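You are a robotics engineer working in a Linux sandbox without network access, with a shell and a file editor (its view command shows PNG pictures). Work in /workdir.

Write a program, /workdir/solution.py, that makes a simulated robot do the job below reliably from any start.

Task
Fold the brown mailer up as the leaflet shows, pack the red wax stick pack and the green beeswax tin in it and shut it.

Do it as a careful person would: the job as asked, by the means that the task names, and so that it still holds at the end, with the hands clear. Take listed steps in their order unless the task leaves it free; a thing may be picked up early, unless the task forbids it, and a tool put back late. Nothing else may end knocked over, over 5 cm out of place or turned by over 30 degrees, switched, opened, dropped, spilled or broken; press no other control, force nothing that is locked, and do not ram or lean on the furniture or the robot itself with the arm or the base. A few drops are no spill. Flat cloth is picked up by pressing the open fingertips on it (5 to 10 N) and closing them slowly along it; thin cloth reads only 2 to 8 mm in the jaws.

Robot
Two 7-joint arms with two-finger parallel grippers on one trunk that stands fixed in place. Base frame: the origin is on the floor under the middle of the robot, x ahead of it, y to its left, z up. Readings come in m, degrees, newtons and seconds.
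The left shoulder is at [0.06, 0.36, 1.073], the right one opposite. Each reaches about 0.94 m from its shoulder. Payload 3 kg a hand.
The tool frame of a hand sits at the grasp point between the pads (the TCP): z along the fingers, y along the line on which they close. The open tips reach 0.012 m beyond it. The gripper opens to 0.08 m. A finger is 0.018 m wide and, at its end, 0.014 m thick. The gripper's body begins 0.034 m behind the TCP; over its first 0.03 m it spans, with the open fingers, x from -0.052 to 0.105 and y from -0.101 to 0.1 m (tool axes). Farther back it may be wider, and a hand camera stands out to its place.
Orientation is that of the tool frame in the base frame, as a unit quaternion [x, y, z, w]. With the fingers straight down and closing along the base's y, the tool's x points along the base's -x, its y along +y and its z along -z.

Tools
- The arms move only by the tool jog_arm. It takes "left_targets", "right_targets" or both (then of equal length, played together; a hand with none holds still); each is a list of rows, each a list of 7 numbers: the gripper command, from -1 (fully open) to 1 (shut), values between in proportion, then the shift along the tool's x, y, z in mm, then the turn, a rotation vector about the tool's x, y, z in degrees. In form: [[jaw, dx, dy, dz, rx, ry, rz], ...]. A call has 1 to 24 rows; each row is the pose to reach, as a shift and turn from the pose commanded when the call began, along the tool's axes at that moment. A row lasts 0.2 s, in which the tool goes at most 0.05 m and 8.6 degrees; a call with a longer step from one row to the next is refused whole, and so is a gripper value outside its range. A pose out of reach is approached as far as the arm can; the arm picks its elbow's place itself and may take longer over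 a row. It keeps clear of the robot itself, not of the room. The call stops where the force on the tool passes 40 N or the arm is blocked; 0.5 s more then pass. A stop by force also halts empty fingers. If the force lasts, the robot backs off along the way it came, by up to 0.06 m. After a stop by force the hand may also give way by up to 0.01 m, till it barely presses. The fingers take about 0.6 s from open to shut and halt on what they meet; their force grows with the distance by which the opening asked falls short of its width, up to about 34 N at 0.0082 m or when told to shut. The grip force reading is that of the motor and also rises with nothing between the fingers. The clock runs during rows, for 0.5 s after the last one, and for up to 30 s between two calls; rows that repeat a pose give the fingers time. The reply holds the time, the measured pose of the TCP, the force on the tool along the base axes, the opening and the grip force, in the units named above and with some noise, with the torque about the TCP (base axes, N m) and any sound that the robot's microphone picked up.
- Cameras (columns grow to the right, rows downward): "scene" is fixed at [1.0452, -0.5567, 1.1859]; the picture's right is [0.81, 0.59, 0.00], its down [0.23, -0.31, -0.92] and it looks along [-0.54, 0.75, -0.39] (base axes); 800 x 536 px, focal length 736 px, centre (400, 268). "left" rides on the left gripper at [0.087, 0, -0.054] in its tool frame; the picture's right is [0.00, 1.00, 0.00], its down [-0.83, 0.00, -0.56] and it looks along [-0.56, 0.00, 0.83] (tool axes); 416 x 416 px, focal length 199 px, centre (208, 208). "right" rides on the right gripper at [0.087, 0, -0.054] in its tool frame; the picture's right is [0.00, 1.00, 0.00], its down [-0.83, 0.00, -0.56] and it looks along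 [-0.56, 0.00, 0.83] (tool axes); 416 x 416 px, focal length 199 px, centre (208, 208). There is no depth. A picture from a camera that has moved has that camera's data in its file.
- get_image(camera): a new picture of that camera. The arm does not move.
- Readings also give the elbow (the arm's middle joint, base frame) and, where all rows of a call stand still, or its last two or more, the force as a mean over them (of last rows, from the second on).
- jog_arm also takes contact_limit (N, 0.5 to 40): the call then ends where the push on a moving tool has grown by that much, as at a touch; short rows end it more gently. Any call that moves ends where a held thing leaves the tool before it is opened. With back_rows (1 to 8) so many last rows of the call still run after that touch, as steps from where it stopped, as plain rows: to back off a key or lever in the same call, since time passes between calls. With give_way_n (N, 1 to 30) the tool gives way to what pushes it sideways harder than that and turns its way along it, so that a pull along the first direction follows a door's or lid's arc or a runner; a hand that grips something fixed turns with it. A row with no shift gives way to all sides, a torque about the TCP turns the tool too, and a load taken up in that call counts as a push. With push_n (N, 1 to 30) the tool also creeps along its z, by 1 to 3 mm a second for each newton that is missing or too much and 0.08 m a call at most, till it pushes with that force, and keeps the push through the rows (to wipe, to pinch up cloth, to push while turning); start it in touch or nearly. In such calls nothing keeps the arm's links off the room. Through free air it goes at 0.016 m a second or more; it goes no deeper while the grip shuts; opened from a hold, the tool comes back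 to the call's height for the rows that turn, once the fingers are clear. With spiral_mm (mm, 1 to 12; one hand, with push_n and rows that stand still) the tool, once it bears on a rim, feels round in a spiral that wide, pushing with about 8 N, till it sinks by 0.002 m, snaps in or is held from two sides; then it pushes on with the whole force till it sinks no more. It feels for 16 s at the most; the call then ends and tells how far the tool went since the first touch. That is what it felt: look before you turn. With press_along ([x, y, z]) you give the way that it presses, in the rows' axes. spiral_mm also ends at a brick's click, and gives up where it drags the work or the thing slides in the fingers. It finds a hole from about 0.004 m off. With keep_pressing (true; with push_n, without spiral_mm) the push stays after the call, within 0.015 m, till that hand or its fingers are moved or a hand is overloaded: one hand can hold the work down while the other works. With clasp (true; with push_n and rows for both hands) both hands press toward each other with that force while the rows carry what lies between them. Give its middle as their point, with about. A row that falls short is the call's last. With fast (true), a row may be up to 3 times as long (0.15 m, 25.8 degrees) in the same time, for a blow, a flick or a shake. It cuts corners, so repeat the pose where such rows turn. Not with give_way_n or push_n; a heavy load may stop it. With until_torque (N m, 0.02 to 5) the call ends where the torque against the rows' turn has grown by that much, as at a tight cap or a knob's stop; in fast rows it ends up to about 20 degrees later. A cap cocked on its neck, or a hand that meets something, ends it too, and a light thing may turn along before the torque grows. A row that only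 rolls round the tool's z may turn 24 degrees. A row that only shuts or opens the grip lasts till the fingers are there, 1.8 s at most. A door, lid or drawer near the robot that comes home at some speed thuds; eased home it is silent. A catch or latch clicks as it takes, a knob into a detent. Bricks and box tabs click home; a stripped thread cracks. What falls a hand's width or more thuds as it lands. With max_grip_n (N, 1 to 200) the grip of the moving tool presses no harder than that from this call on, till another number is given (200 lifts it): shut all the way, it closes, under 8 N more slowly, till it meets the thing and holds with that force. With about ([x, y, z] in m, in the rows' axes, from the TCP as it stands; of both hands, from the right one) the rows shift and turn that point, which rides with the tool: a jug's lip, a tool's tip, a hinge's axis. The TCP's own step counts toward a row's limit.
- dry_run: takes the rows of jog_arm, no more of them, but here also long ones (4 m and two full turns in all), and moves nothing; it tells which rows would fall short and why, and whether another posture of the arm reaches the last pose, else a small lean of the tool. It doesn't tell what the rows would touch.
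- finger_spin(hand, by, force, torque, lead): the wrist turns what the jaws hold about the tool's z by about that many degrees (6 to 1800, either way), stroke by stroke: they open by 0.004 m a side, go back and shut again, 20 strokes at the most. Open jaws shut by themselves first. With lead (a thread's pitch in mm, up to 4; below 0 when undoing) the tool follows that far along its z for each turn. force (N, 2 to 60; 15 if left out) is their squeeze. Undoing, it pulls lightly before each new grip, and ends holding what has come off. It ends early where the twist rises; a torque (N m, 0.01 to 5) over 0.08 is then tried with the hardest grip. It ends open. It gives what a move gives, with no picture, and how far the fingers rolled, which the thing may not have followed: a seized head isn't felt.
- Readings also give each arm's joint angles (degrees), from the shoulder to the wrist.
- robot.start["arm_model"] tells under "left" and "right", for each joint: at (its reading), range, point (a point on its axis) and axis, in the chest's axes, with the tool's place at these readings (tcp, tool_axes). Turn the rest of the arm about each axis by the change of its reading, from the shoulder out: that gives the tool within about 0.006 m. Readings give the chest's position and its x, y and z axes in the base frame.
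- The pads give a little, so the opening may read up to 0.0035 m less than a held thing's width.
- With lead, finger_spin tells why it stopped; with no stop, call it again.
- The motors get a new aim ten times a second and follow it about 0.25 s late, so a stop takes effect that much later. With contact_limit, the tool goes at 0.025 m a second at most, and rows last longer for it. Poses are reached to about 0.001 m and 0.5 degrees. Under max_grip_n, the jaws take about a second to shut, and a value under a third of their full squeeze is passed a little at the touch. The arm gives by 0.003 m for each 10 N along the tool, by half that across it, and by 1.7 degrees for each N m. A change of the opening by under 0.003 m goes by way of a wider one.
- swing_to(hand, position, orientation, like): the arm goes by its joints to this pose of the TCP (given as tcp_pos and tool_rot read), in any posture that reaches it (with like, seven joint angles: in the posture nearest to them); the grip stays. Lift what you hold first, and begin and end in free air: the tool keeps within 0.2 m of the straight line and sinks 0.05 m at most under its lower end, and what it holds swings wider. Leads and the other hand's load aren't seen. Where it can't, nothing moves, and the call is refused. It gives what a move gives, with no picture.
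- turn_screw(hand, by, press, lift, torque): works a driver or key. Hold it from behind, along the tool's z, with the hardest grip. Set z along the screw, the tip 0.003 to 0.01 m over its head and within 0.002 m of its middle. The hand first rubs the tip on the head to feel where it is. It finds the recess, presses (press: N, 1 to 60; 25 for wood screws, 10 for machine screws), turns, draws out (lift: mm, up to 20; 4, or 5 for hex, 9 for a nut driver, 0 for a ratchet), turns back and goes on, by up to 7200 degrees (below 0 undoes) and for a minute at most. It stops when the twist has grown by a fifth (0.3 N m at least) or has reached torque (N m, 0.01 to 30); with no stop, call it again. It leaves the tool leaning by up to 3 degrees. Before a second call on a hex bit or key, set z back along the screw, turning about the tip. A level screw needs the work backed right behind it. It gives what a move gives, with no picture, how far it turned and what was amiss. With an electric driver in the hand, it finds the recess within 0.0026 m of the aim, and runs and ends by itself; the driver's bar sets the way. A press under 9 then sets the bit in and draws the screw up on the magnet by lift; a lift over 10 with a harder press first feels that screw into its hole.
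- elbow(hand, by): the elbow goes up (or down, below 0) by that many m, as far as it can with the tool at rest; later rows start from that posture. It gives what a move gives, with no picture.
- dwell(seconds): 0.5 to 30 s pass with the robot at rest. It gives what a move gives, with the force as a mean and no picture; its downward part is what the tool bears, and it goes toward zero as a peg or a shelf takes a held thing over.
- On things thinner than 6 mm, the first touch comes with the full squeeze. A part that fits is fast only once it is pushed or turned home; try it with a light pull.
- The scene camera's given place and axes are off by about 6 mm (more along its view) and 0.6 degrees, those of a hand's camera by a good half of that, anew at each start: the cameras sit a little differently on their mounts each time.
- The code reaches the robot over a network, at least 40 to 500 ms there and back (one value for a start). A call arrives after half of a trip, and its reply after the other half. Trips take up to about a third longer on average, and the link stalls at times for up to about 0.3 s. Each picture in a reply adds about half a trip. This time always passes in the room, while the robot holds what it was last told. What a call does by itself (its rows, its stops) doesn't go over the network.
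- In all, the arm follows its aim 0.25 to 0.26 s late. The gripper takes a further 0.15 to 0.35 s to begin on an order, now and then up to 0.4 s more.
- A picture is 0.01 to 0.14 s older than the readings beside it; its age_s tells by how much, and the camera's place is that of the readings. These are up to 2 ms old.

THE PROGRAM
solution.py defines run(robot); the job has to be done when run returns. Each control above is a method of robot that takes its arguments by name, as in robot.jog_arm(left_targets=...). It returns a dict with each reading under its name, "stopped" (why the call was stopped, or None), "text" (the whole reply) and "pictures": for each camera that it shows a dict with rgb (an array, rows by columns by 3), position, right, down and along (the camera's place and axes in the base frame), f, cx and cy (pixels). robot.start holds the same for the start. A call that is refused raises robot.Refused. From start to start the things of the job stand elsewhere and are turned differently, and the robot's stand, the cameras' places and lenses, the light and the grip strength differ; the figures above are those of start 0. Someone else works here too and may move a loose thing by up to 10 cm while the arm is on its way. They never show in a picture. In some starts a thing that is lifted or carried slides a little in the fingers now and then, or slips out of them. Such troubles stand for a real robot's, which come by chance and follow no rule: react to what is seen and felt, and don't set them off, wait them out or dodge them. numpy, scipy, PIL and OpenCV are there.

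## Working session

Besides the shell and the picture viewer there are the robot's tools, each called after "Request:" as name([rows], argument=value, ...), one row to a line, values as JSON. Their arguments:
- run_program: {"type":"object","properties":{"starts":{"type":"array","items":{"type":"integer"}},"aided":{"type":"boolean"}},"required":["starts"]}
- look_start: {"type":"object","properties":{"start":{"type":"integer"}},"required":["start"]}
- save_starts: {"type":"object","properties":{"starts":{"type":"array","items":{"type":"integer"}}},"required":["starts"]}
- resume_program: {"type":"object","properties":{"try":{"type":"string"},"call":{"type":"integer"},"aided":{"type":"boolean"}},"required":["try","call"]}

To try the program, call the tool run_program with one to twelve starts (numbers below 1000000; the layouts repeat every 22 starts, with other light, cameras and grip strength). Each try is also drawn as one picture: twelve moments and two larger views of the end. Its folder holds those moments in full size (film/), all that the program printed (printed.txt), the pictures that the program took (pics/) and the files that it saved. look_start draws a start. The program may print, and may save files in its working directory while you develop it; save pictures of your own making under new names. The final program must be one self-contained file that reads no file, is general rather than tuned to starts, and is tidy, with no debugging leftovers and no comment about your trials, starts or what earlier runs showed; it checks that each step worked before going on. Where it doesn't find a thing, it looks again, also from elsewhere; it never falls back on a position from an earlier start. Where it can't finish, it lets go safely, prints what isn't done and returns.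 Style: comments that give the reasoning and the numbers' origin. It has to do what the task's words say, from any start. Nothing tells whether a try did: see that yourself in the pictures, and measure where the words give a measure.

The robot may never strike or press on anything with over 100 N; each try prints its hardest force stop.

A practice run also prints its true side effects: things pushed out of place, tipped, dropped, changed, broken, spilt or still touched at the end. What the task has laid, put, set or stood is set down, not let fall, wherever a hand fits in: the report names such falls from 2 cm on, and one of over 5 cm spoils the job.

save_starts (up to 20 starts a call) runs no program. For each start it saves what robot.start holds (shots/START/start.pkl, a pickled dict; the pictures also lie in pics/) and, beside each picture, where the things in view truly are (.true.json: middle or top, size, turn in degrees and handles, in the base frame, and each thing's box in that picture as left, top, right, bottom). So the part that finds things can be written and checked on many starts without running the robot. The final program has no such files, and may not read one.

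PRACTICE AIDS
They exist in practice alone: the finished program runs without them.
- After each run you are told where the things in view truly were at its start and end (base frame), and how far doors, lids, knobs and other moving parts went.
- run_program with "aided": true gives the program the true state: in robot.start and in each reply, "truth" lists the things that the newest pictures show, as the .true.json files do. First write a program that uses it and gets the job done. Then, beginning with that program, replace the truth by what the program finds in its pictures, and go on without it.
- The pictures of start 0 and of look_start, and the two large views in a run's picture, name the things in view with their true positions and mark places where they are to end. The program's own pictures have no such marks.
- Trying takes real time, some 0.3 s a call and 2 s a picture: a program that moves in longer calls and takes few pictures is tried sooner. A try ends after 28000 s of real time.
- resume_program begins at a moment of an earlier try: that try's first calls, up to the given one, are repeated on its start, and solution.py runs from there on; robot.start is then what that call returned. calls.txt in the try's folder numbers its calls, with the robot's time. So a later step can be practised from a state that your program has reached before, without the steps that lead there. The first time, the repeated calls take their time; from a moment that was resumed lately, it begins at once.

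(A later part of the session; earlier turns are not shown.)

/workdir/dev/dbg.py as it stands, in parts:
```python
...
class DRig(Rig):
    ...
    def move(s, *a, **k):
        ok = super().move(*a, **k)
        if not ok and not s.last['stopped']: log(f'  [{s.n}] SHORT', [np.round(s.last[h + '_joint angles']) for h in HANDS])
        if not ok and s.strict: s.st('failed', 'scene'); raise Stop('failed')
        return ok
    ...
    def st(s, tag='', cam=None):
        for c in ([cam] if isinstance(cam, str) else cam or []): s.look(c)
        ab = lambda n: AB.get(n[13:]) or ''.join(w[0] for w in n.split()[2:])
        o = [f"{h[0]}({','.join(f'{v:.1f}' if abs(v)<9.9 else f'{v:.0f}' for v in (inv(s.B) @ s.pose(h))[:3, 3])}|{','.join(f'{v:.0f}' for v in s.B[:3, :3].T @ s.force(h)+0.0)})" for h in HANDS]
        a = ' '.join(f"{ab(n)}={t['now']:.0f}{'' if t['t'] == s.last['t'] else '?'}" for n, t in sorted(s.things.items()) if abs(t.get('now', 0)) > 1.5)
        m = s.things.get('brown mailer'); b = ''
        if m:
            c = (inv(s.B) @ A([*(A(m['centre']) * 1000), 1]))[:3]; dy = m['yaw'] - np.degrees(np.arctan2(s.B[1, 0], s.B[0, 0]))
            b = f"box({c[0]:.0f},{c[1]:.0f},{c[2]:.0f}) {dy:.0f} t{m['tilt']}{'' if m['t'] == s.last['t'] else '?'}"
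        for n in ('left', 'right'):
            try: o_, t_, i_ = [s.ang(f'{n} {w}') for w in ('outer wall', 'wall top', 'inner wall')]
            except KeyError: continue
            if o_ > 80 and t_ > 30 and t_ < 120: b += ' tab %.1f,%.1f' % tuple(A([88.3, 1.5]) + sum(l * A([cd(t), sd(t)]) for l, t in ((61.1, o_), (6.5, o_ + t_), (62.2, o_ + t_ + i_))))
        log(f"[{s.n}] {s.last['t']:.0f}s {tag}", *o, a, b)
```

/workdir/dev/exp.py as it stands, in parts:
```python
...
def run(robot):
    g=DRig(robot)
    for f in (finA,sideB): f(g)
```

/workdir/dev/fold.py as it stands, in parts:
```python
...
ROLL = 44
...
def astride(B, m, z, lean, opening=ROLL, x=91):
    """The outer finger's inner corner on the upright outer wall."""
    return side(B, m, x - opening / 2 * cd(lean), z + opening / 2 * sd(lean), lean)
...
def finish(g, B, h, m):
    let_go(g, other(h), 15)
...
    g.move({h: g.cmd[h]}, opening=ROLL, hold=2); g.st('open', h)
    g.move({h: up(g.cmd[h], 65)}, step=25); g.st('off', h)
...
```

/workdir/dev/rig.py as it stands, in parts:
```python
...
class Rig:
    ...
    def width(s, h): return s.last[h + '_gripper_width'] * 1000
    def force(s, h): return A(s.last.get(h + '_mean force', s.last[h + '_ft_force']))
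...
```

```bash
cd /workdir
python3 - <<'E'
s=open('dev/fold.py').read()
a=s.index("    g.move({h: g.cmd[h]}, opening=9, hold=5)"); b=s.index("    g.move({h: g.cmd[h]}, opening=ROLL, hold=2); g.st('open', h)")
s=s[:a]+'''    g.move({h: g.cmd[h]}, opening=9, hold=5); g.st(f'w {g.width(h):.1f}', h)
    g.move({h: astride(B, m, 23, 0, 10, 90)}, step=4, hold=1); g.st('back', h)
    g.move({h: astride(B, m, 23, 0, 26, 90)}, opening=26, step=3, hold=3); g.st('wide', h)
    for z in (18, 15, 12, 9):
        g.move({h: astride(B, m, z, 0, 26, 90)}, step=1.5, hold=2); g.st(f'down {g.width(h):.1f} f{g.last[h + "_finger_force"]}', h)
    for w in (21, 17, 13, 9, 0):
        g.move({h: astride(B, m, 10, 0, max(w, 9), 90)}, opening=w, step=1.5, hold=3); g.st(f'close {g.width(h):.1f} f{g.last[h + "_finger_force"]}', h)
    g.move({h: astride(B, m, 21, 0, 9, 90)}, step=3, hold=1); g.st('eased', h)
'''+s[b:]
open('dev/fold.py','w').write(s)
s=open('dev/exp.py').read().replace("(outward,sideA,sideB)","(finA,sideB)")
open('dev/exp.py','w').write(s)
s=open('dev/dbg.py').read().replace("t_ < 86","t_ < 120")
open('dev/dbg.py','w').write(s)
E
```

```text
(no output)
```

Request:
resume_program(try="047_start16", call=208, aided=true)

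```text
start 16: the program ran to its end; ended at 424 s after 35 calls; force stops 0; side effects: none; picture: runs/056_start16/film.png
truly, at the start (base frame, m): brown mailer middle [0.532, -0.045, 0.741], turned -43.0 degrees; red wax stick pack middle [0.471, 0.191, 0.748], turned 27.0 degrees; brown mailer inside top [0.534, -0.042, 0.743], turned -43.0 degrees; green beeswax tin middle [0.334, 0.148, 0.749], turned -48.0 degrees; brown mailer right front ear middle [0.556, -0.177, 0.741], turned to -0.0 degrees (shut 90.0, open 0.0); brown mailer front wall middle [0.476, -0.105, 0.741], turned to 0.0 degrees (shut 90.0, open 0.0); brown mailer right outer wall middle [0.619, -0.126, 0.741], turned to -0.0 degrees (shut 90.0, open 0.0); brown mailer right wall top middle [0.644, -0.149, 0.741], turned to -0.0 degrees (shut 90.0, open 0.0); brown mailer right inner wall middle [0.668, -0.171, 0.741], turned to -0.0 degrees (shut 90.0, open 0.0); brown mailer left lid wing middle [0.569, 0.142, 0.741], turned to 0.0 degrees (shut 90.0, open 0.0); brown mailer left back ear middle [0.507, 0.087, 0.741], turned to 0.0 degrees (shut 90.0, open 0.0); brown mailer right back ear middle [0.665, -0.059, 0.741], turned to 0.0 degrees (shut 90.0, open 0.0); mailer leaflet middle [0.778, 0.236, 0.887], turned -47.0 degrees; brown mailer left inner wall middle [0.395, 0.081, 0.741], turned to -0.0 degrees (shut 90.0, open 0.0); brown mailer left front ear middle [0.398, -0.032, 0.741], turned to -0.0 degrees (shut 90.0, open 0.0); brown mailer back wall middle [0.587, 0.015, 0.741], turned to -0.0 degrees (shut 90.0, open 0.0)
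truly, at the end (base frame, m): brown mailer middle [0.568, -0.055, 0.741], turned -89.0 degrees; red wax stick pack middle [0.471, 0.191, 0.748], turned 27.0 degrees; brown mailer inside top [0.572, -0.055, 0.743], turned -89.0 degrees; green beeswax tin middle [0.334, 0.148, 0.749], turned -48.0 degrees; brown mailer right wall top middle [0.571, -0.208, 0.742], turned to -0.1 degrees (shut 90.0, open 0.0); brown mailer right inner wall middle [0.571, -0.241, 0.743], turned to 0.6 degrees (shut 90.0, open 0.0); brown mailer left inner wall middle [0.566, 0.041, 0.801], turned to 72.8 degrees (shut 90.0, open 0.0); brown mailer right outer wall middle [0.57, -0.174, 0.742], turned to 0.5 degrees (shut 90.0, open 0.0); brown mailer left wall top middle [0.566, 0.071, 0.793], turned to 45.1 degrees (shut 90.0, open 0.0); brown mailer left front ear middle [0.538, 0.03, 0.77], turned to 89.0 degrees (shut 90.0, open 0.0); brown mailer left outer wall middle [0.566, 0.052, 0.766], turned to 51.5 degrees (shut 90.0, open 0.0); brown mailer left lid wing middle [0.621, 0.045, 0.852], turned to 0.1 degrees (shut 90.0, open 0.0); brown mailer left back ear middle [0.596, 0.031, 0.771], turned to 89.3 degrees (shut 90.0, open 0.0); brown mailer right front ear middle [0.541, -0.138, 0.77], turned to 96.5 degrees (shut 90.0, open 0.0); brown mailer right back ear middle [0.599, -0.137, 0.771], turned to 95.0 degrees (shut 90.0, open 0.0); brown mailer front wall middle [0.517, -0.056, 0.772], turned to 91.2 degrees (shut 90.0, open 0.0)
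truly, parts that move: brown mailer right front ear turns from 90 (shut) to 0 (open) degrees: -0 at the start, -0 to 97.1 on the way, 96.5 at the end; brown mailer front wall turns from 90 (shut) to 0 (open) degrees: 0 at the start, 0 to 91.6 on the way, 91.2 at the end; brown mailer right outer wall turns from 90 (shut) to 0 (open) degrees: -0 at the start, -2.2 to 0.6 on the way, 0.5 at the end; brown mailer right wall top turns from 90 (shut) to 0 (open) degrees: -0 at the start, -0.7 to -0 on the way, -0.1 at the end; brown mailer right inner wall turns from 90 (shut) to 0 (open) degrees: -0 at the start, -0 to 0.9 on the way, 0.6 at the end; brown mailer left lid wing turns from 90 (shut) to 0 (open) degrees: 0 at the start, 0 to 0.2 on the way, 0.1 at the end; brown mailer left back ear turns from 90 (shut) to 0 (open) degrees: 0 at the start, 0 to 89.3 on the way, 89.3 at the end; brown mailer right back ear turns from 90 (shut) to 0 (open) degrees: 0 at the start, 0 to 95.5 on the way, 95 at the end
left wall top 45.1
```

```bash
cd /workdir; dev/L 60 230 | sed 's/[lr][bf]e=[0-9?]* //g; s/r(158[^)]*)//'
```

```text
== 056_start16 21:32:34
[5] 394s w 10.5 l(-69,-22,24|-0,-0,-0)  B=90? F=92? liw=124? low=90? lwt=52? box(15,0,2) -0 t0? tab 79.4,4.4
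  [6] STOP stopped in row 4 (left hand): the held thing left the tool; the commanded pose is now the measured one
[8] 397s back l(-85,-21,23|-2,1,2)  B=90? F=92? liw=125? low=90? lwt=51? box(-2,0,1) -0 t0? tab 78.8,4.6
[10] 399s wide l(-77,-22,23|0,-1,0)  B=90? F=91? liw=119? low=89? lwt=39? box(1,0,1) -0 t0? tab 61.0,10.3
[12] 401s down 26.0 f1.5 l(-76,-21,22|-2,-2,10)  B=90? F=91? liw=118? low=90? lwt=40? box(1,0,1) -0 t0? tab 60.9,10.1
[14] 403s down 26.4 f3.8 l(-76,-21,22|-3,-3,17)  B=90? F=91? liw=115? low=90? lwt=43? box(1,0,1) -0 t0? tab 60.5,9.9
[16] 405s down 26.6 f4.9 l(-77,-21,21|-4,-3,22)  B=90? F=91? liw=105? low=89? lwt=54? box(1,0,2) -0 t0? tab 61.0,9.0
[18] 406s down 27.2 f6.4 l(-77,-21,21|-5,-5,26)  B=90? F=91? liw=98? low=88? lwt=62? box(1,0,3) -0 t1? tab 61.0,8.1
  [19] STOP stopped in row 4 (left hand): the held thing left the tool; the commanded pose is now the measured one
[21] 410s close 21.5 f0.5 l(-77,-20,18|1,-2,22)  B=90? F=91? liw=82? low=89? lwt=85? box(3,0,4) -0 t1? tab 67.4,3.1
[23] 412s close 20.9 f19.5 l(-77,-20,18|3,-2,22)  B=90? F=91? liw=82? low=89? lwt=85? box(3,0,4) -0 t1? tab 67.3,3.1
[25] 414s close 20.6 f38.5 l(-79,-20,18|7,-2,21)  B=90? F=91? liw=84? low=89? lwt=84? box(2,1,5) -0 t2? tab 67.9,3.1
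[27] 416s close 19.9 f37.5 l(-81,-20,18|7,1,20)  B=90? F=91? liw=84? low=89? lwt=83? row=-2? box(1,0,5) -0 t2? tab 68.2,3.1
[29] 417s close 19.7 f35.9 l(-83,-20,19|2,-0,23)  B=90? F=91? liw=86? low=89? lwt=82? row=-2? box(-2,1,4) -0 t2? tab 68.9,3.0
[31] 420s eased l(-86,-22,20|-1,1,0)  B=90? F=91? liw=110? low=90? lwt=70? box(-1,0,2) -0 t0? tab 82.3,2.6
[33] 422s open l(-86,-22,21|0,1,2)  B=90? F=91? liw=95? low=88? lwt=63? box(-1,0,1) -0 t0? tab 59.4,8.7
[35] 424s off l(-87,-22,85|-1,-1,0)  B=90? F=91? liw=73? low=52? lwt=45? box(-0,-2,1) 1 t0?
```

```bash
cd /workdir; python3 - <<'E'
s=open('dev/fold.py').read()
a=s.index("    for z in (18, 15, 12, 9):"); b=s.index("    g.move({h: g.cmd[h]}, opening=ROLL, hold=2); g.st('open', h)")
s=s[:a]+'''    st = lambda t: g.st(f'{t} {g.width(h):.1f} f{g.last[h + "_finger_force"]}', h)
    g.move({h: astride(B, m, 9, 0, 26, 89)}, step=1.5, hold=2); st('crease')
    g.move({h: astride(B, m, 7, 0, 26, 88)}, step=1.5, hold=6); st('crease')
    g.move({h: astride(B, m, 21, 0, 26, 90)}, step=3, hold=1); st('eased')
    g.move({h: astride(B, m, 21, 0, 9, 90)}, opening=0, step=3, hold=3, max_grip_n=25); st('shut')
    g.move({h: g.cmd[h]}, hold=3, max_grip_n=3); st('light')
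    for z in (15, 11, 8, 6):
        g.move({h: astride(B, m, z, 0, 9, 90)}, step=1.5, hold=2); st('down')
        if g.force(h)[2] > 31: break
    for n in (1, 6, 14, 2): g.move({h: g.cmd[h]}, hold=5, max_grip_n=n); st(f'grip {n}')
    g.move({h: astride(B, m, 21, 0, 9, 90)}, step=3, hold=1); st('eased')
'''+s[b:]
open('dev/fold.py','w').write(s)
s=open('dev/dbg.py').read().replace("' tab %.1f,%.1f'","' tab %.2f,%.2f'")
open('dev/dbg.py','w').write(s)
E
```

```text
(no output)
```

Request:
resume_program(try="047_start16", call=208, aided=true)

```text
start 16: the program ran to its end; ended at 433 s after 40 calls; force stops 0; side effects: none; picture: runs/057_start16/film.png
truly, at the start (base frame, m): brown mailer middle [0.532, -0.045, 0.741], turned -43.0 degrees; red wax stick pack middle [0.471, 0.191, 0.748], turned 27.0 degrees; brown mailer inside top [0.534, -0.042, 0.743], turned -43.0 degrees; green beeswax tin middle [0.334, 0.148, 0.749], turned -48.0 degrees; brown mailer right front ear middle [0.556, -0.177, 0.741], turned to -0.0 degrees (shut 90.0, open 0.0); brown mailer front wall middle [0.476, -0.105, 0.741], turned to 0.0 degrees (shut 90.0, open 0.0); brown mailer right outer wall middle [0.619, -0.126, 0.741], turned to -0.0 degrees (shut 90.0, open 0.0); brown mailer right wall top middle [0.644, -0.149, 0.741], turned to -0.0 degrees (shut 90.0, open 0.0); brown mailer right inner wall middle [0.668, -0.171, 0.741], turned to -0.0 degrees (shut 90.0, open 0.0); brown mailer left lid wing middle [0.569, 0.142, 0.741], turned to 0.0 degrees (shut 90.0, open 0.0); brown mailer left back ear middle [0.507, 0.087, 0.741], turned to 0.0 degrees (shut 90.0, open 0.0); brown mailer right back ear middle [0.665, -0.059, 0.741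], turned to 0.0 degrees (shut 90.0, open 0.0); mailer leaflet middle [0.778, 0.236, 0.887], turned -47.0 degrees; brown mailer left inner wall middle [0.395, 0.081, 0.741], turned to -0.0 degrees (shut 90.0, open 0.0); brown mailer left front ear middle [0.398, -0.032, 0.741], turned to -0.0 degrees (shut 90.0, open 0.0); brown mailer back wall middle [0.587, 0.015, 0.741], turned to -0.0 degrees (shut 90.0, open 0.0)
truly, at the end (base frame, m): brown mailer middle [0.569, -0.056, 0.741], turned -90.0 degrees; red wax stick pack middle [0.471, 0.191, 0.748], turned 27.0 degrees; brown mailer inside top [0.573, -0.056, 0.743], turned -90.0 degrees; green beeswax tin middle [0.334, 0.148, 0.749], turned -48.0 degrees; brown mailer right wall top middle [0.569, -0.209, 0.742], turned to 0.1 degrees (shut 90.0, open 0.0); brown mailer right inner wall middle [0.569, -0.242, 0.743], turned to 0.5 degrees (shut 90.0, open 0.0); brown mailer left inner wall middle [0.57, 0.041, 0.802], turned to 76.1 degrees (shut 90.0, open 0.0); brown mailer right outer wall middle [0.569, -0.175, 0.742], turned to 0.7 degrees (shut 90.0, open 0.0); brown mailer left wall top middle [0.57, 0.07, 0.793], turned to 41.8 degrees (shut 90.0, open 0.0); brown mailer left front ear middle [0.541, 0.03, 0.77], turned to 89.1 degrees (shut 90.0, open 0.0); brown mailer left outer wall middle [0.57, 0.051, 0.766], turned to 51.8 degrees (shut 90.0, open 0.0); brown mailer left lid wing middle [0.626, 0.043, 0.852], turned to 0.1 degrees (shut 90.0, open 0.0); brown mailer left back ear middle [0.6, 0.029, 0.772], turned to 89.2 degrees (shut 90.0, open 0.0); brown mailer right front ear middle [0.541, -0.138, 0.77], turned to 96.6 degrees (shut 90.0, open 0.0); brown mailer right back ear middle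 [0.599, -0.139, 0.772], turned to 95.0 degrees (shut 90.0, open 0.0); brown mailer front wall middle [0.519, -0.056, 0.772], turned to 91.3 degrees (shut 90.0, open 0.0)
truly, parts that move: brown mailer right front ear turns from 90 (shut) to 0 (open) degrees: -0 at the start, -0 to 97.1 on the way, 96.6 at the end; brown mailer front wall turns from 90 (shut) to 0 (open) degrees: 0 at the start, 0 to 91.6 on the way, 91.3 at the end; brown mailer right outer wall turns from 90 (shut) to 0 (open) degrees: -0 at the start, -0 to 0.7 on the way, 0.7 at the end; brown mailer right wall top turns from 90 (shut) to 0 (open) degrees: -0 at the start, -0.6 to 0.1 on the way, 0.1 at the end; brown mailer right inner wall turns from 90 (shut) to 0 (open) degrees: -0 at the start, -0 to 0.9 on the way, 0.5 at the end; brown mailer left lid wing turns from 90 (shut) to 0 (open) degrees: 0 at the start, 0 to 0.2 on the way, 0.1 at the end; brown mailer left back ear turns from 90 (shut) to 0 (open) degrees: 0 at the start, 0 to 89.2 on the way, 89.2 at the end; brown mailer right back ear turns from 90 (shut) to 0 (open) degrees: 0 at the start, 0 to 95.5 on the way, 95 at the end
left wall top 41.8
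```

```bash
cd /workdir; dev/L 30 230 | sed 's/[lr][bf]e=[0-9?]* //g; s/r(158[^)]*)//'
```

```text
== 057_start16 21:36:43
[5] 394s w 10.7 l(-69,-22,24|-0,-0,-0)  B=90? F=92? liw=124? low=90? lwt=52? box(15,0,2) -0 t0? tab 79.11,4.42
[7] 396s back l(-83,-22,23|2,1,6)  B=90? F=91? liw=121? low=90? lwt=57? box(2,-1,2) -1 t0? tab 81.09,3.90
[9] 399s wide l(-76,-22,22|0,0,3)  B=90? F=91? liw=115? low=90? lwt=45? box(2,1,1) -0 t0? tab 62.71,8.91
[11] 402s crease 27.0 f4.3 l(-75,-21,19|-5,-4,28)  B=90? F=91? liw=84? low=89? lwt=76? box(2,1,1) -0 t0? tab 60.93,6.30
[13] 405s crease 27.0 f4.2 l(-75,-21,19|-8,-7,34)  B=90? F=91? liw=84? low=89? lwt=76? box(2,1,1) -0 t0? tab 60.81,6.30
  [14] STOP stopped in row 6 (left hand): the held thing left the tool; the commanded pose is now the measured one
[16] 408s eased 25.9 f0.5 l(-77,-21,21|-1,0,1)  B=90? F=91? liw=96? low=88? lwt=64? box(1,0,1) -0 t0? tab 61.74,7.55
[18] 410s shut 8.9 f26.7 l(-86,-21,20|-0,1,2)  B=89? F=91? liw=115? low=90? lwt=65? box(-1,1,1) -0 t0? tab 82.18,3.11
[20] 412s light 9.0 f25.7 l(-86,-21,20|-1,0,2)  B=89? F=91? liw=115? low=90? lwt=65? box(-1,1,1) -0 t0? tab 82.29,3.11
[22] 414s down 9.0 f26.6 l(-86,-21,20|-2,-3,13)  B=89? F=91? liw=115? low=90? lwt=65? box(-0,1,1) -0 t0? tab 82.18,3.11
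[24] 416s down 9.0 f26.2 l(-85,-21,20|-8,-6,24)  B=89? F=91? liw=115? low=90? lwt=65? box(-0,1,1) -0 t0? tab 82.28,3.10
[26] 418s down 9.0 f26.6 l(-85,-21,20|-9,-7,32)  B=89? F=91? liw=114? low=90? lwt=65? box(-0,1,1) -0 t0? tab 82.27,3.07
[28] 420s grip 1 9.0 f26.2 l(-85,-21,20|-7,-7,32)  B=89? F=91? liw=114? low=90? lwt=66? box(-0,2,1) -0 t0? tab 82.26,3.04
[30] 422s grip 6 9.0 f26.0 l(-84,-20,20|-6,-6,30)  B=89? F=91? liw=114? low=90? lwt=66? box(1,2,1) -0 t0? tab 82.25,3.02
[32] 425s grip 14 9.0 f26.6 l(-84,-20,20|-6,-6,30)  B=89? F=91? liw=114? low=90? lwt=66? box(1,2,1) -0 t0? tab 82.24,3.00
[34] 427s grip 2 9.0 f26.2 l(-84,-20,20|-7,-6,30)  B=89? F=91? liw=113? low=90? lwt=66? box(1,2,1) -0 t0? tab 82.23,2.97
[36] 429s eased 9.0 f26.6 l(-86,-21,21|0,-0,1)  B=89? F=91? liw=113? low=90? lwt=67? box(-1,1,2) -0 t0? tab 82.33,2.96
[38] 431s open l(-86,-21,21|0,1,1)  B=89? F=91? liw=99? low=89? lwt=59? box(-1,1,1) -0 t0? tab 59.51,8.62
[40] 433s off l(-86,-21,85|0,0,0)  B=89? F=91? liw=76? low=52? lwt=42? box(1,-1,1) -0 t0?
```

```bash
cd /workdir; ls; wc -l dev/*.py
```

```text
__pycache__
dev
pics
runs
shots
solution.py
start0
   82 dev/arm.py
   44 dev/card.py
   45 dev/dbg.py
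   25 dev/e1.py
   53 dev/exp.py
   28 dev/exp_main.py
  179 dev/fold.py
  148 dev/fold_v2.py
   19 dev/lay.py
  107 dev/lib0.py
   64 dev/plan.py
  129 dev/rig.py
    7 dev/t1.py
   11 dev/t2.py
    8 dev/v1.py
    9 dev/v2.py
   10 dev/v3.py
   52 dev/virt.py
   15 dev/viz.py
 1035 total
```

```bash
cd /workdir; cat dev/rig.py
```

```text
import re
import numpy as np
from scipy.spatial.transform import Rotation as Rot

A = np.array
HANDS = ('left', 'right')
def sd(a): return np.sin(np.radians(a))
def cd(a): return np.cos(np.radians(a))
def T(p=(0, 0, 0), R=None):
    M = np.eye(4); M[:3, 3] = p
    if R is not None: M[:3, :3] = R
    return M
def rot(axis, deg):
    a = A(axis, float); return Rot.from_rotvec(a / np.linalg.norm(a) * np.radians(deg)).as_matrix()
def axes(z, x):
    z = A(z, float); z /= np.linalg.norm(z); x = A(x, float); x = x - z * (x @ z); x /= np.linalg.norm(x)
    return np.column_stack([x, np.cross(z, x), z])
def inv(M): return T(-M[:3, :3].T @ M[:3, 3], M[:3, :3].T)
def lerp(a, b, s):
    turn = Rot.from_matrix(a[:3, :3].T @ b[:3, :3]).as_rotvec()
    return T(a[:3, 3] * (1 - s) + b[:3, 3] * s, a[:3, :3] @ Rot.from_rotvec(s * turn).as_matrix())
def gap(a, b):
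    return np.linalg.norm(a[:3, 3] - b[:3, 3]), np.degrees(Rot.from_matrix(a[:3, :3].T @ b[:3, :3]).magnitude())
TIP = T((0, 0, 12))

class Stop(Exception): pass
def clearance(a, b):
    d = np.linalg.norm(a[:, None, :3] - b[None, :, :3], axis=2) - a[:, None, 3] - b[None, :, 3]
    return d.min(), np.unravel_index(d.argmin(), d.shape)
def leaflet_room(L, balls):
    p = (balls[:, :3] - L[:3, 3]) @ L[:3, :3] - (0, -60, 0); u = A([0, sd(22), cd(22)])
    near = np.outer(np.clip(p @ u, 0, 318), u); near[:, 0] = np.clip(p[:, 0], -210, 210)
    return np.linalg.norm(p - near, axis=1) - balls[:, 3]


class Rig:
    """All lengths in mm; poses are those of the middle of the fingertips' end."""
    real = True; L = None
    def __init__(s, robot):
        s.robot = robot; s.last = dict(robot.start); s.take(robot.start)
        s.cmd = {h: s.pose(h) for h in HANDS}
        s.open = {h: s.width(h) for h in HANDS}
    def take(s, rep):
        s.last = {**{k: v for k, v in s.last.items() if 'mean' not in k}, **rep}
        return rep
    def pose(s, h):
        return T(A(s.last[h + '_tcp_pos']) * 1000, Rot.from_quat(s.last[h + '_tool_rot']).as_matrix()) @ TIP
    def width(s, h): return s.last[h + '_gripper_width'] * 1000
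    def force(s, h): return A(s.last.get(h + '_mean force', s.last[h + '_ft_force']))
    def move(s, paths, step=40, turn=8, opening=None, hold=0, **kw):
        paths = {h: ([w] if isinstance(w, np.ndarray) else list(w)) for h, w in paths.items()}
        if opening is not None:
            for h in paths: s.open[h] = opening.get(h, s.open[h]) if isinstance(opening, dict) else opening
        rows = {h: [] for h in paths}; at = {h: s.cmd[h] for h in paths}
        for i in range(max(map(len, paths.values()))):
            to = {h: w[min(i, len(w) - 1)] for h, w in paths.items()}
            n = 1
            for h in paths:
                d, a = gap(at[h], to[h])
                roll = at[h][:3, 2] @ to[h][:3, 2] > 0.999999 and turn >= 8
                n = max(n, int(np.ceil(max(d / step, a / (22 if roll else turn)) - 1e-6)))
            for h in paths:
                rows[h] += [lerp(at[h], to[h], (k + 1) / n) for k in range(n)]; at[h] = to[h]
        for h in paths: rows[h] += [rows[h][-1]] * hold
        n = len(rows[h]); i = 0; jolts = 0
        while i < n:
            k = n - i if n - i <= 24 else min(24, n - i - 4); before = dict(s.cmd)
            stopped = s.jog({h: rows[h][i:i + k] for h in paths}, **kw)
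            if stopped and 'passed its limit' in stopped:
                row = re.search(r'row (\d+)', stopped); done = int(row[1]) - 1 if row else k - 1
                holder = not any(h + ' hand' in stopped for h in paths)
                jolts += 1 if holder else 2
                if jolts > 3: return False
                if done: before.update({h: rows[h][i + done - 1] for h in paths})
                m = min(24, int(max(gap(s.cmd[h], before[h])[0] for h in HANDS) / 1.5) + 2)
                if s.jog({h: [lerp(s.cmd[h], before[h], (j + 1) / m) for j in range(m)] for h in HANDS}): return False
                k = done
            elif stopped and 'left the tool' in stopped and jolts < 6:
                jolts += 1; row = re.search(r'row (\d+)', stopped); k = int(row[1]) - 1 if row else k - 1
            elif stopped: return False
            i += k
        return True
    def jog(s, rows, **kw):
        args = {}
        for h, poses in rows.items():
            jaw = float(np.clip(1 - s.open[h] / 40, -1, 1)); args[h + '_targets'] = []
            for M in poses:
                D = TIP @ inv(s.cmd[h]) @ M @ inv(TIP)
                args[h + '_targets'].append([jaw, *map(float, D[:3, 3]), *map(float, np.degrees(Rot.from_matrix(D[:3, :3]).as_rotvec()))])
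        stopped = s.take(s.robot.jog_arm(**args, **kw))['stopped']
        for h in rows: s.cmd[h] = rows[h][-1]
        if stopped:
            for h in (HANDS if 'passed its limit' in stopped or 'left the tool' in stopped else rows): s.cmd[h] = s.pose(h)
        for h in rows:
            d, a = gap(s.cmd[h], s.pose(h))
            if d > 14 or a > 5: s.cmd[h] = s.pose(h); stopped = 'fell short'
        return stopped
    def joints(s, h): return A(s.last[h + '_joint angles'])
    def swing(s, h, M, q):
        tcp = M @ inv(TIP)
        s.take(s.robot.swing_to(hand=h, position=list(tcp[:3, 3] / 1000), orientation=list(Rot.from_matrix(M[:3, :3]).as_quat()), like=list(map(float, q))))
        s.cmd[h] = M if max(gap(M, s.pose(h))) < 5 else s.pose(h)
    def enter(s, poses):
        order = list(poses)
        if len(order) == 2:
            room = lambda a, b: min(clearance(s.arm[a].balls(s.joints(a) * (1 - t) + s.postures[a] * t), s.arm[b].balls(s.joints(b)))[0] for t in np.linspace(0, 1, 9))
            order.sort(key=lambda h: -room(h, HANDS[h == 'left']))
        for h in order:
            if h in s.direct: s.move({h: poses[h]})
            else: s.swing(h, poses[h], s.postures[h])
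    def room(s, balls):
        return min((balls[:, 2] - balls[:, 3]).min() - 740, 999 if s.L is None else leaflet_room(s.L, balls).min())
    def settle(g, goals):
        g.move(goals, step=1, hold=1)
        bias = {h: 0.0 for h in goals}
        for _ in range(3):
            err = {h: g.pose(h)[2, 3] - M[2, 3] for h, M in goals.items()}
            if max(map(abs, err.values())) < 0.5: break
            for h in goals: bias[h] -= err[h] * 0.8
            g.move({h: T((0, 0, bias[h])) @ M for h, M in goals.items()}, step=0.7, hold=1)
    def press(g, h, newtons, way=(0, 0, -1), rate=3.5, most=5, step=0.7):
        for _ in range(6):
            lack = newtons + g.force(h) @ way
            if lack < 0.15 * newtons: return True
            g.move({h: T(A(way) * min(lack / rate, most)) @ g.cmd[h]}, step=step, hold=2)
        return False
    def dwell(s, seconds): s.take(s.robot.dwell(seconds=seconds))
    def look(s, cam):
        return s.take(s.robot.get_image(camera=cam))['pictures'][cam]
```

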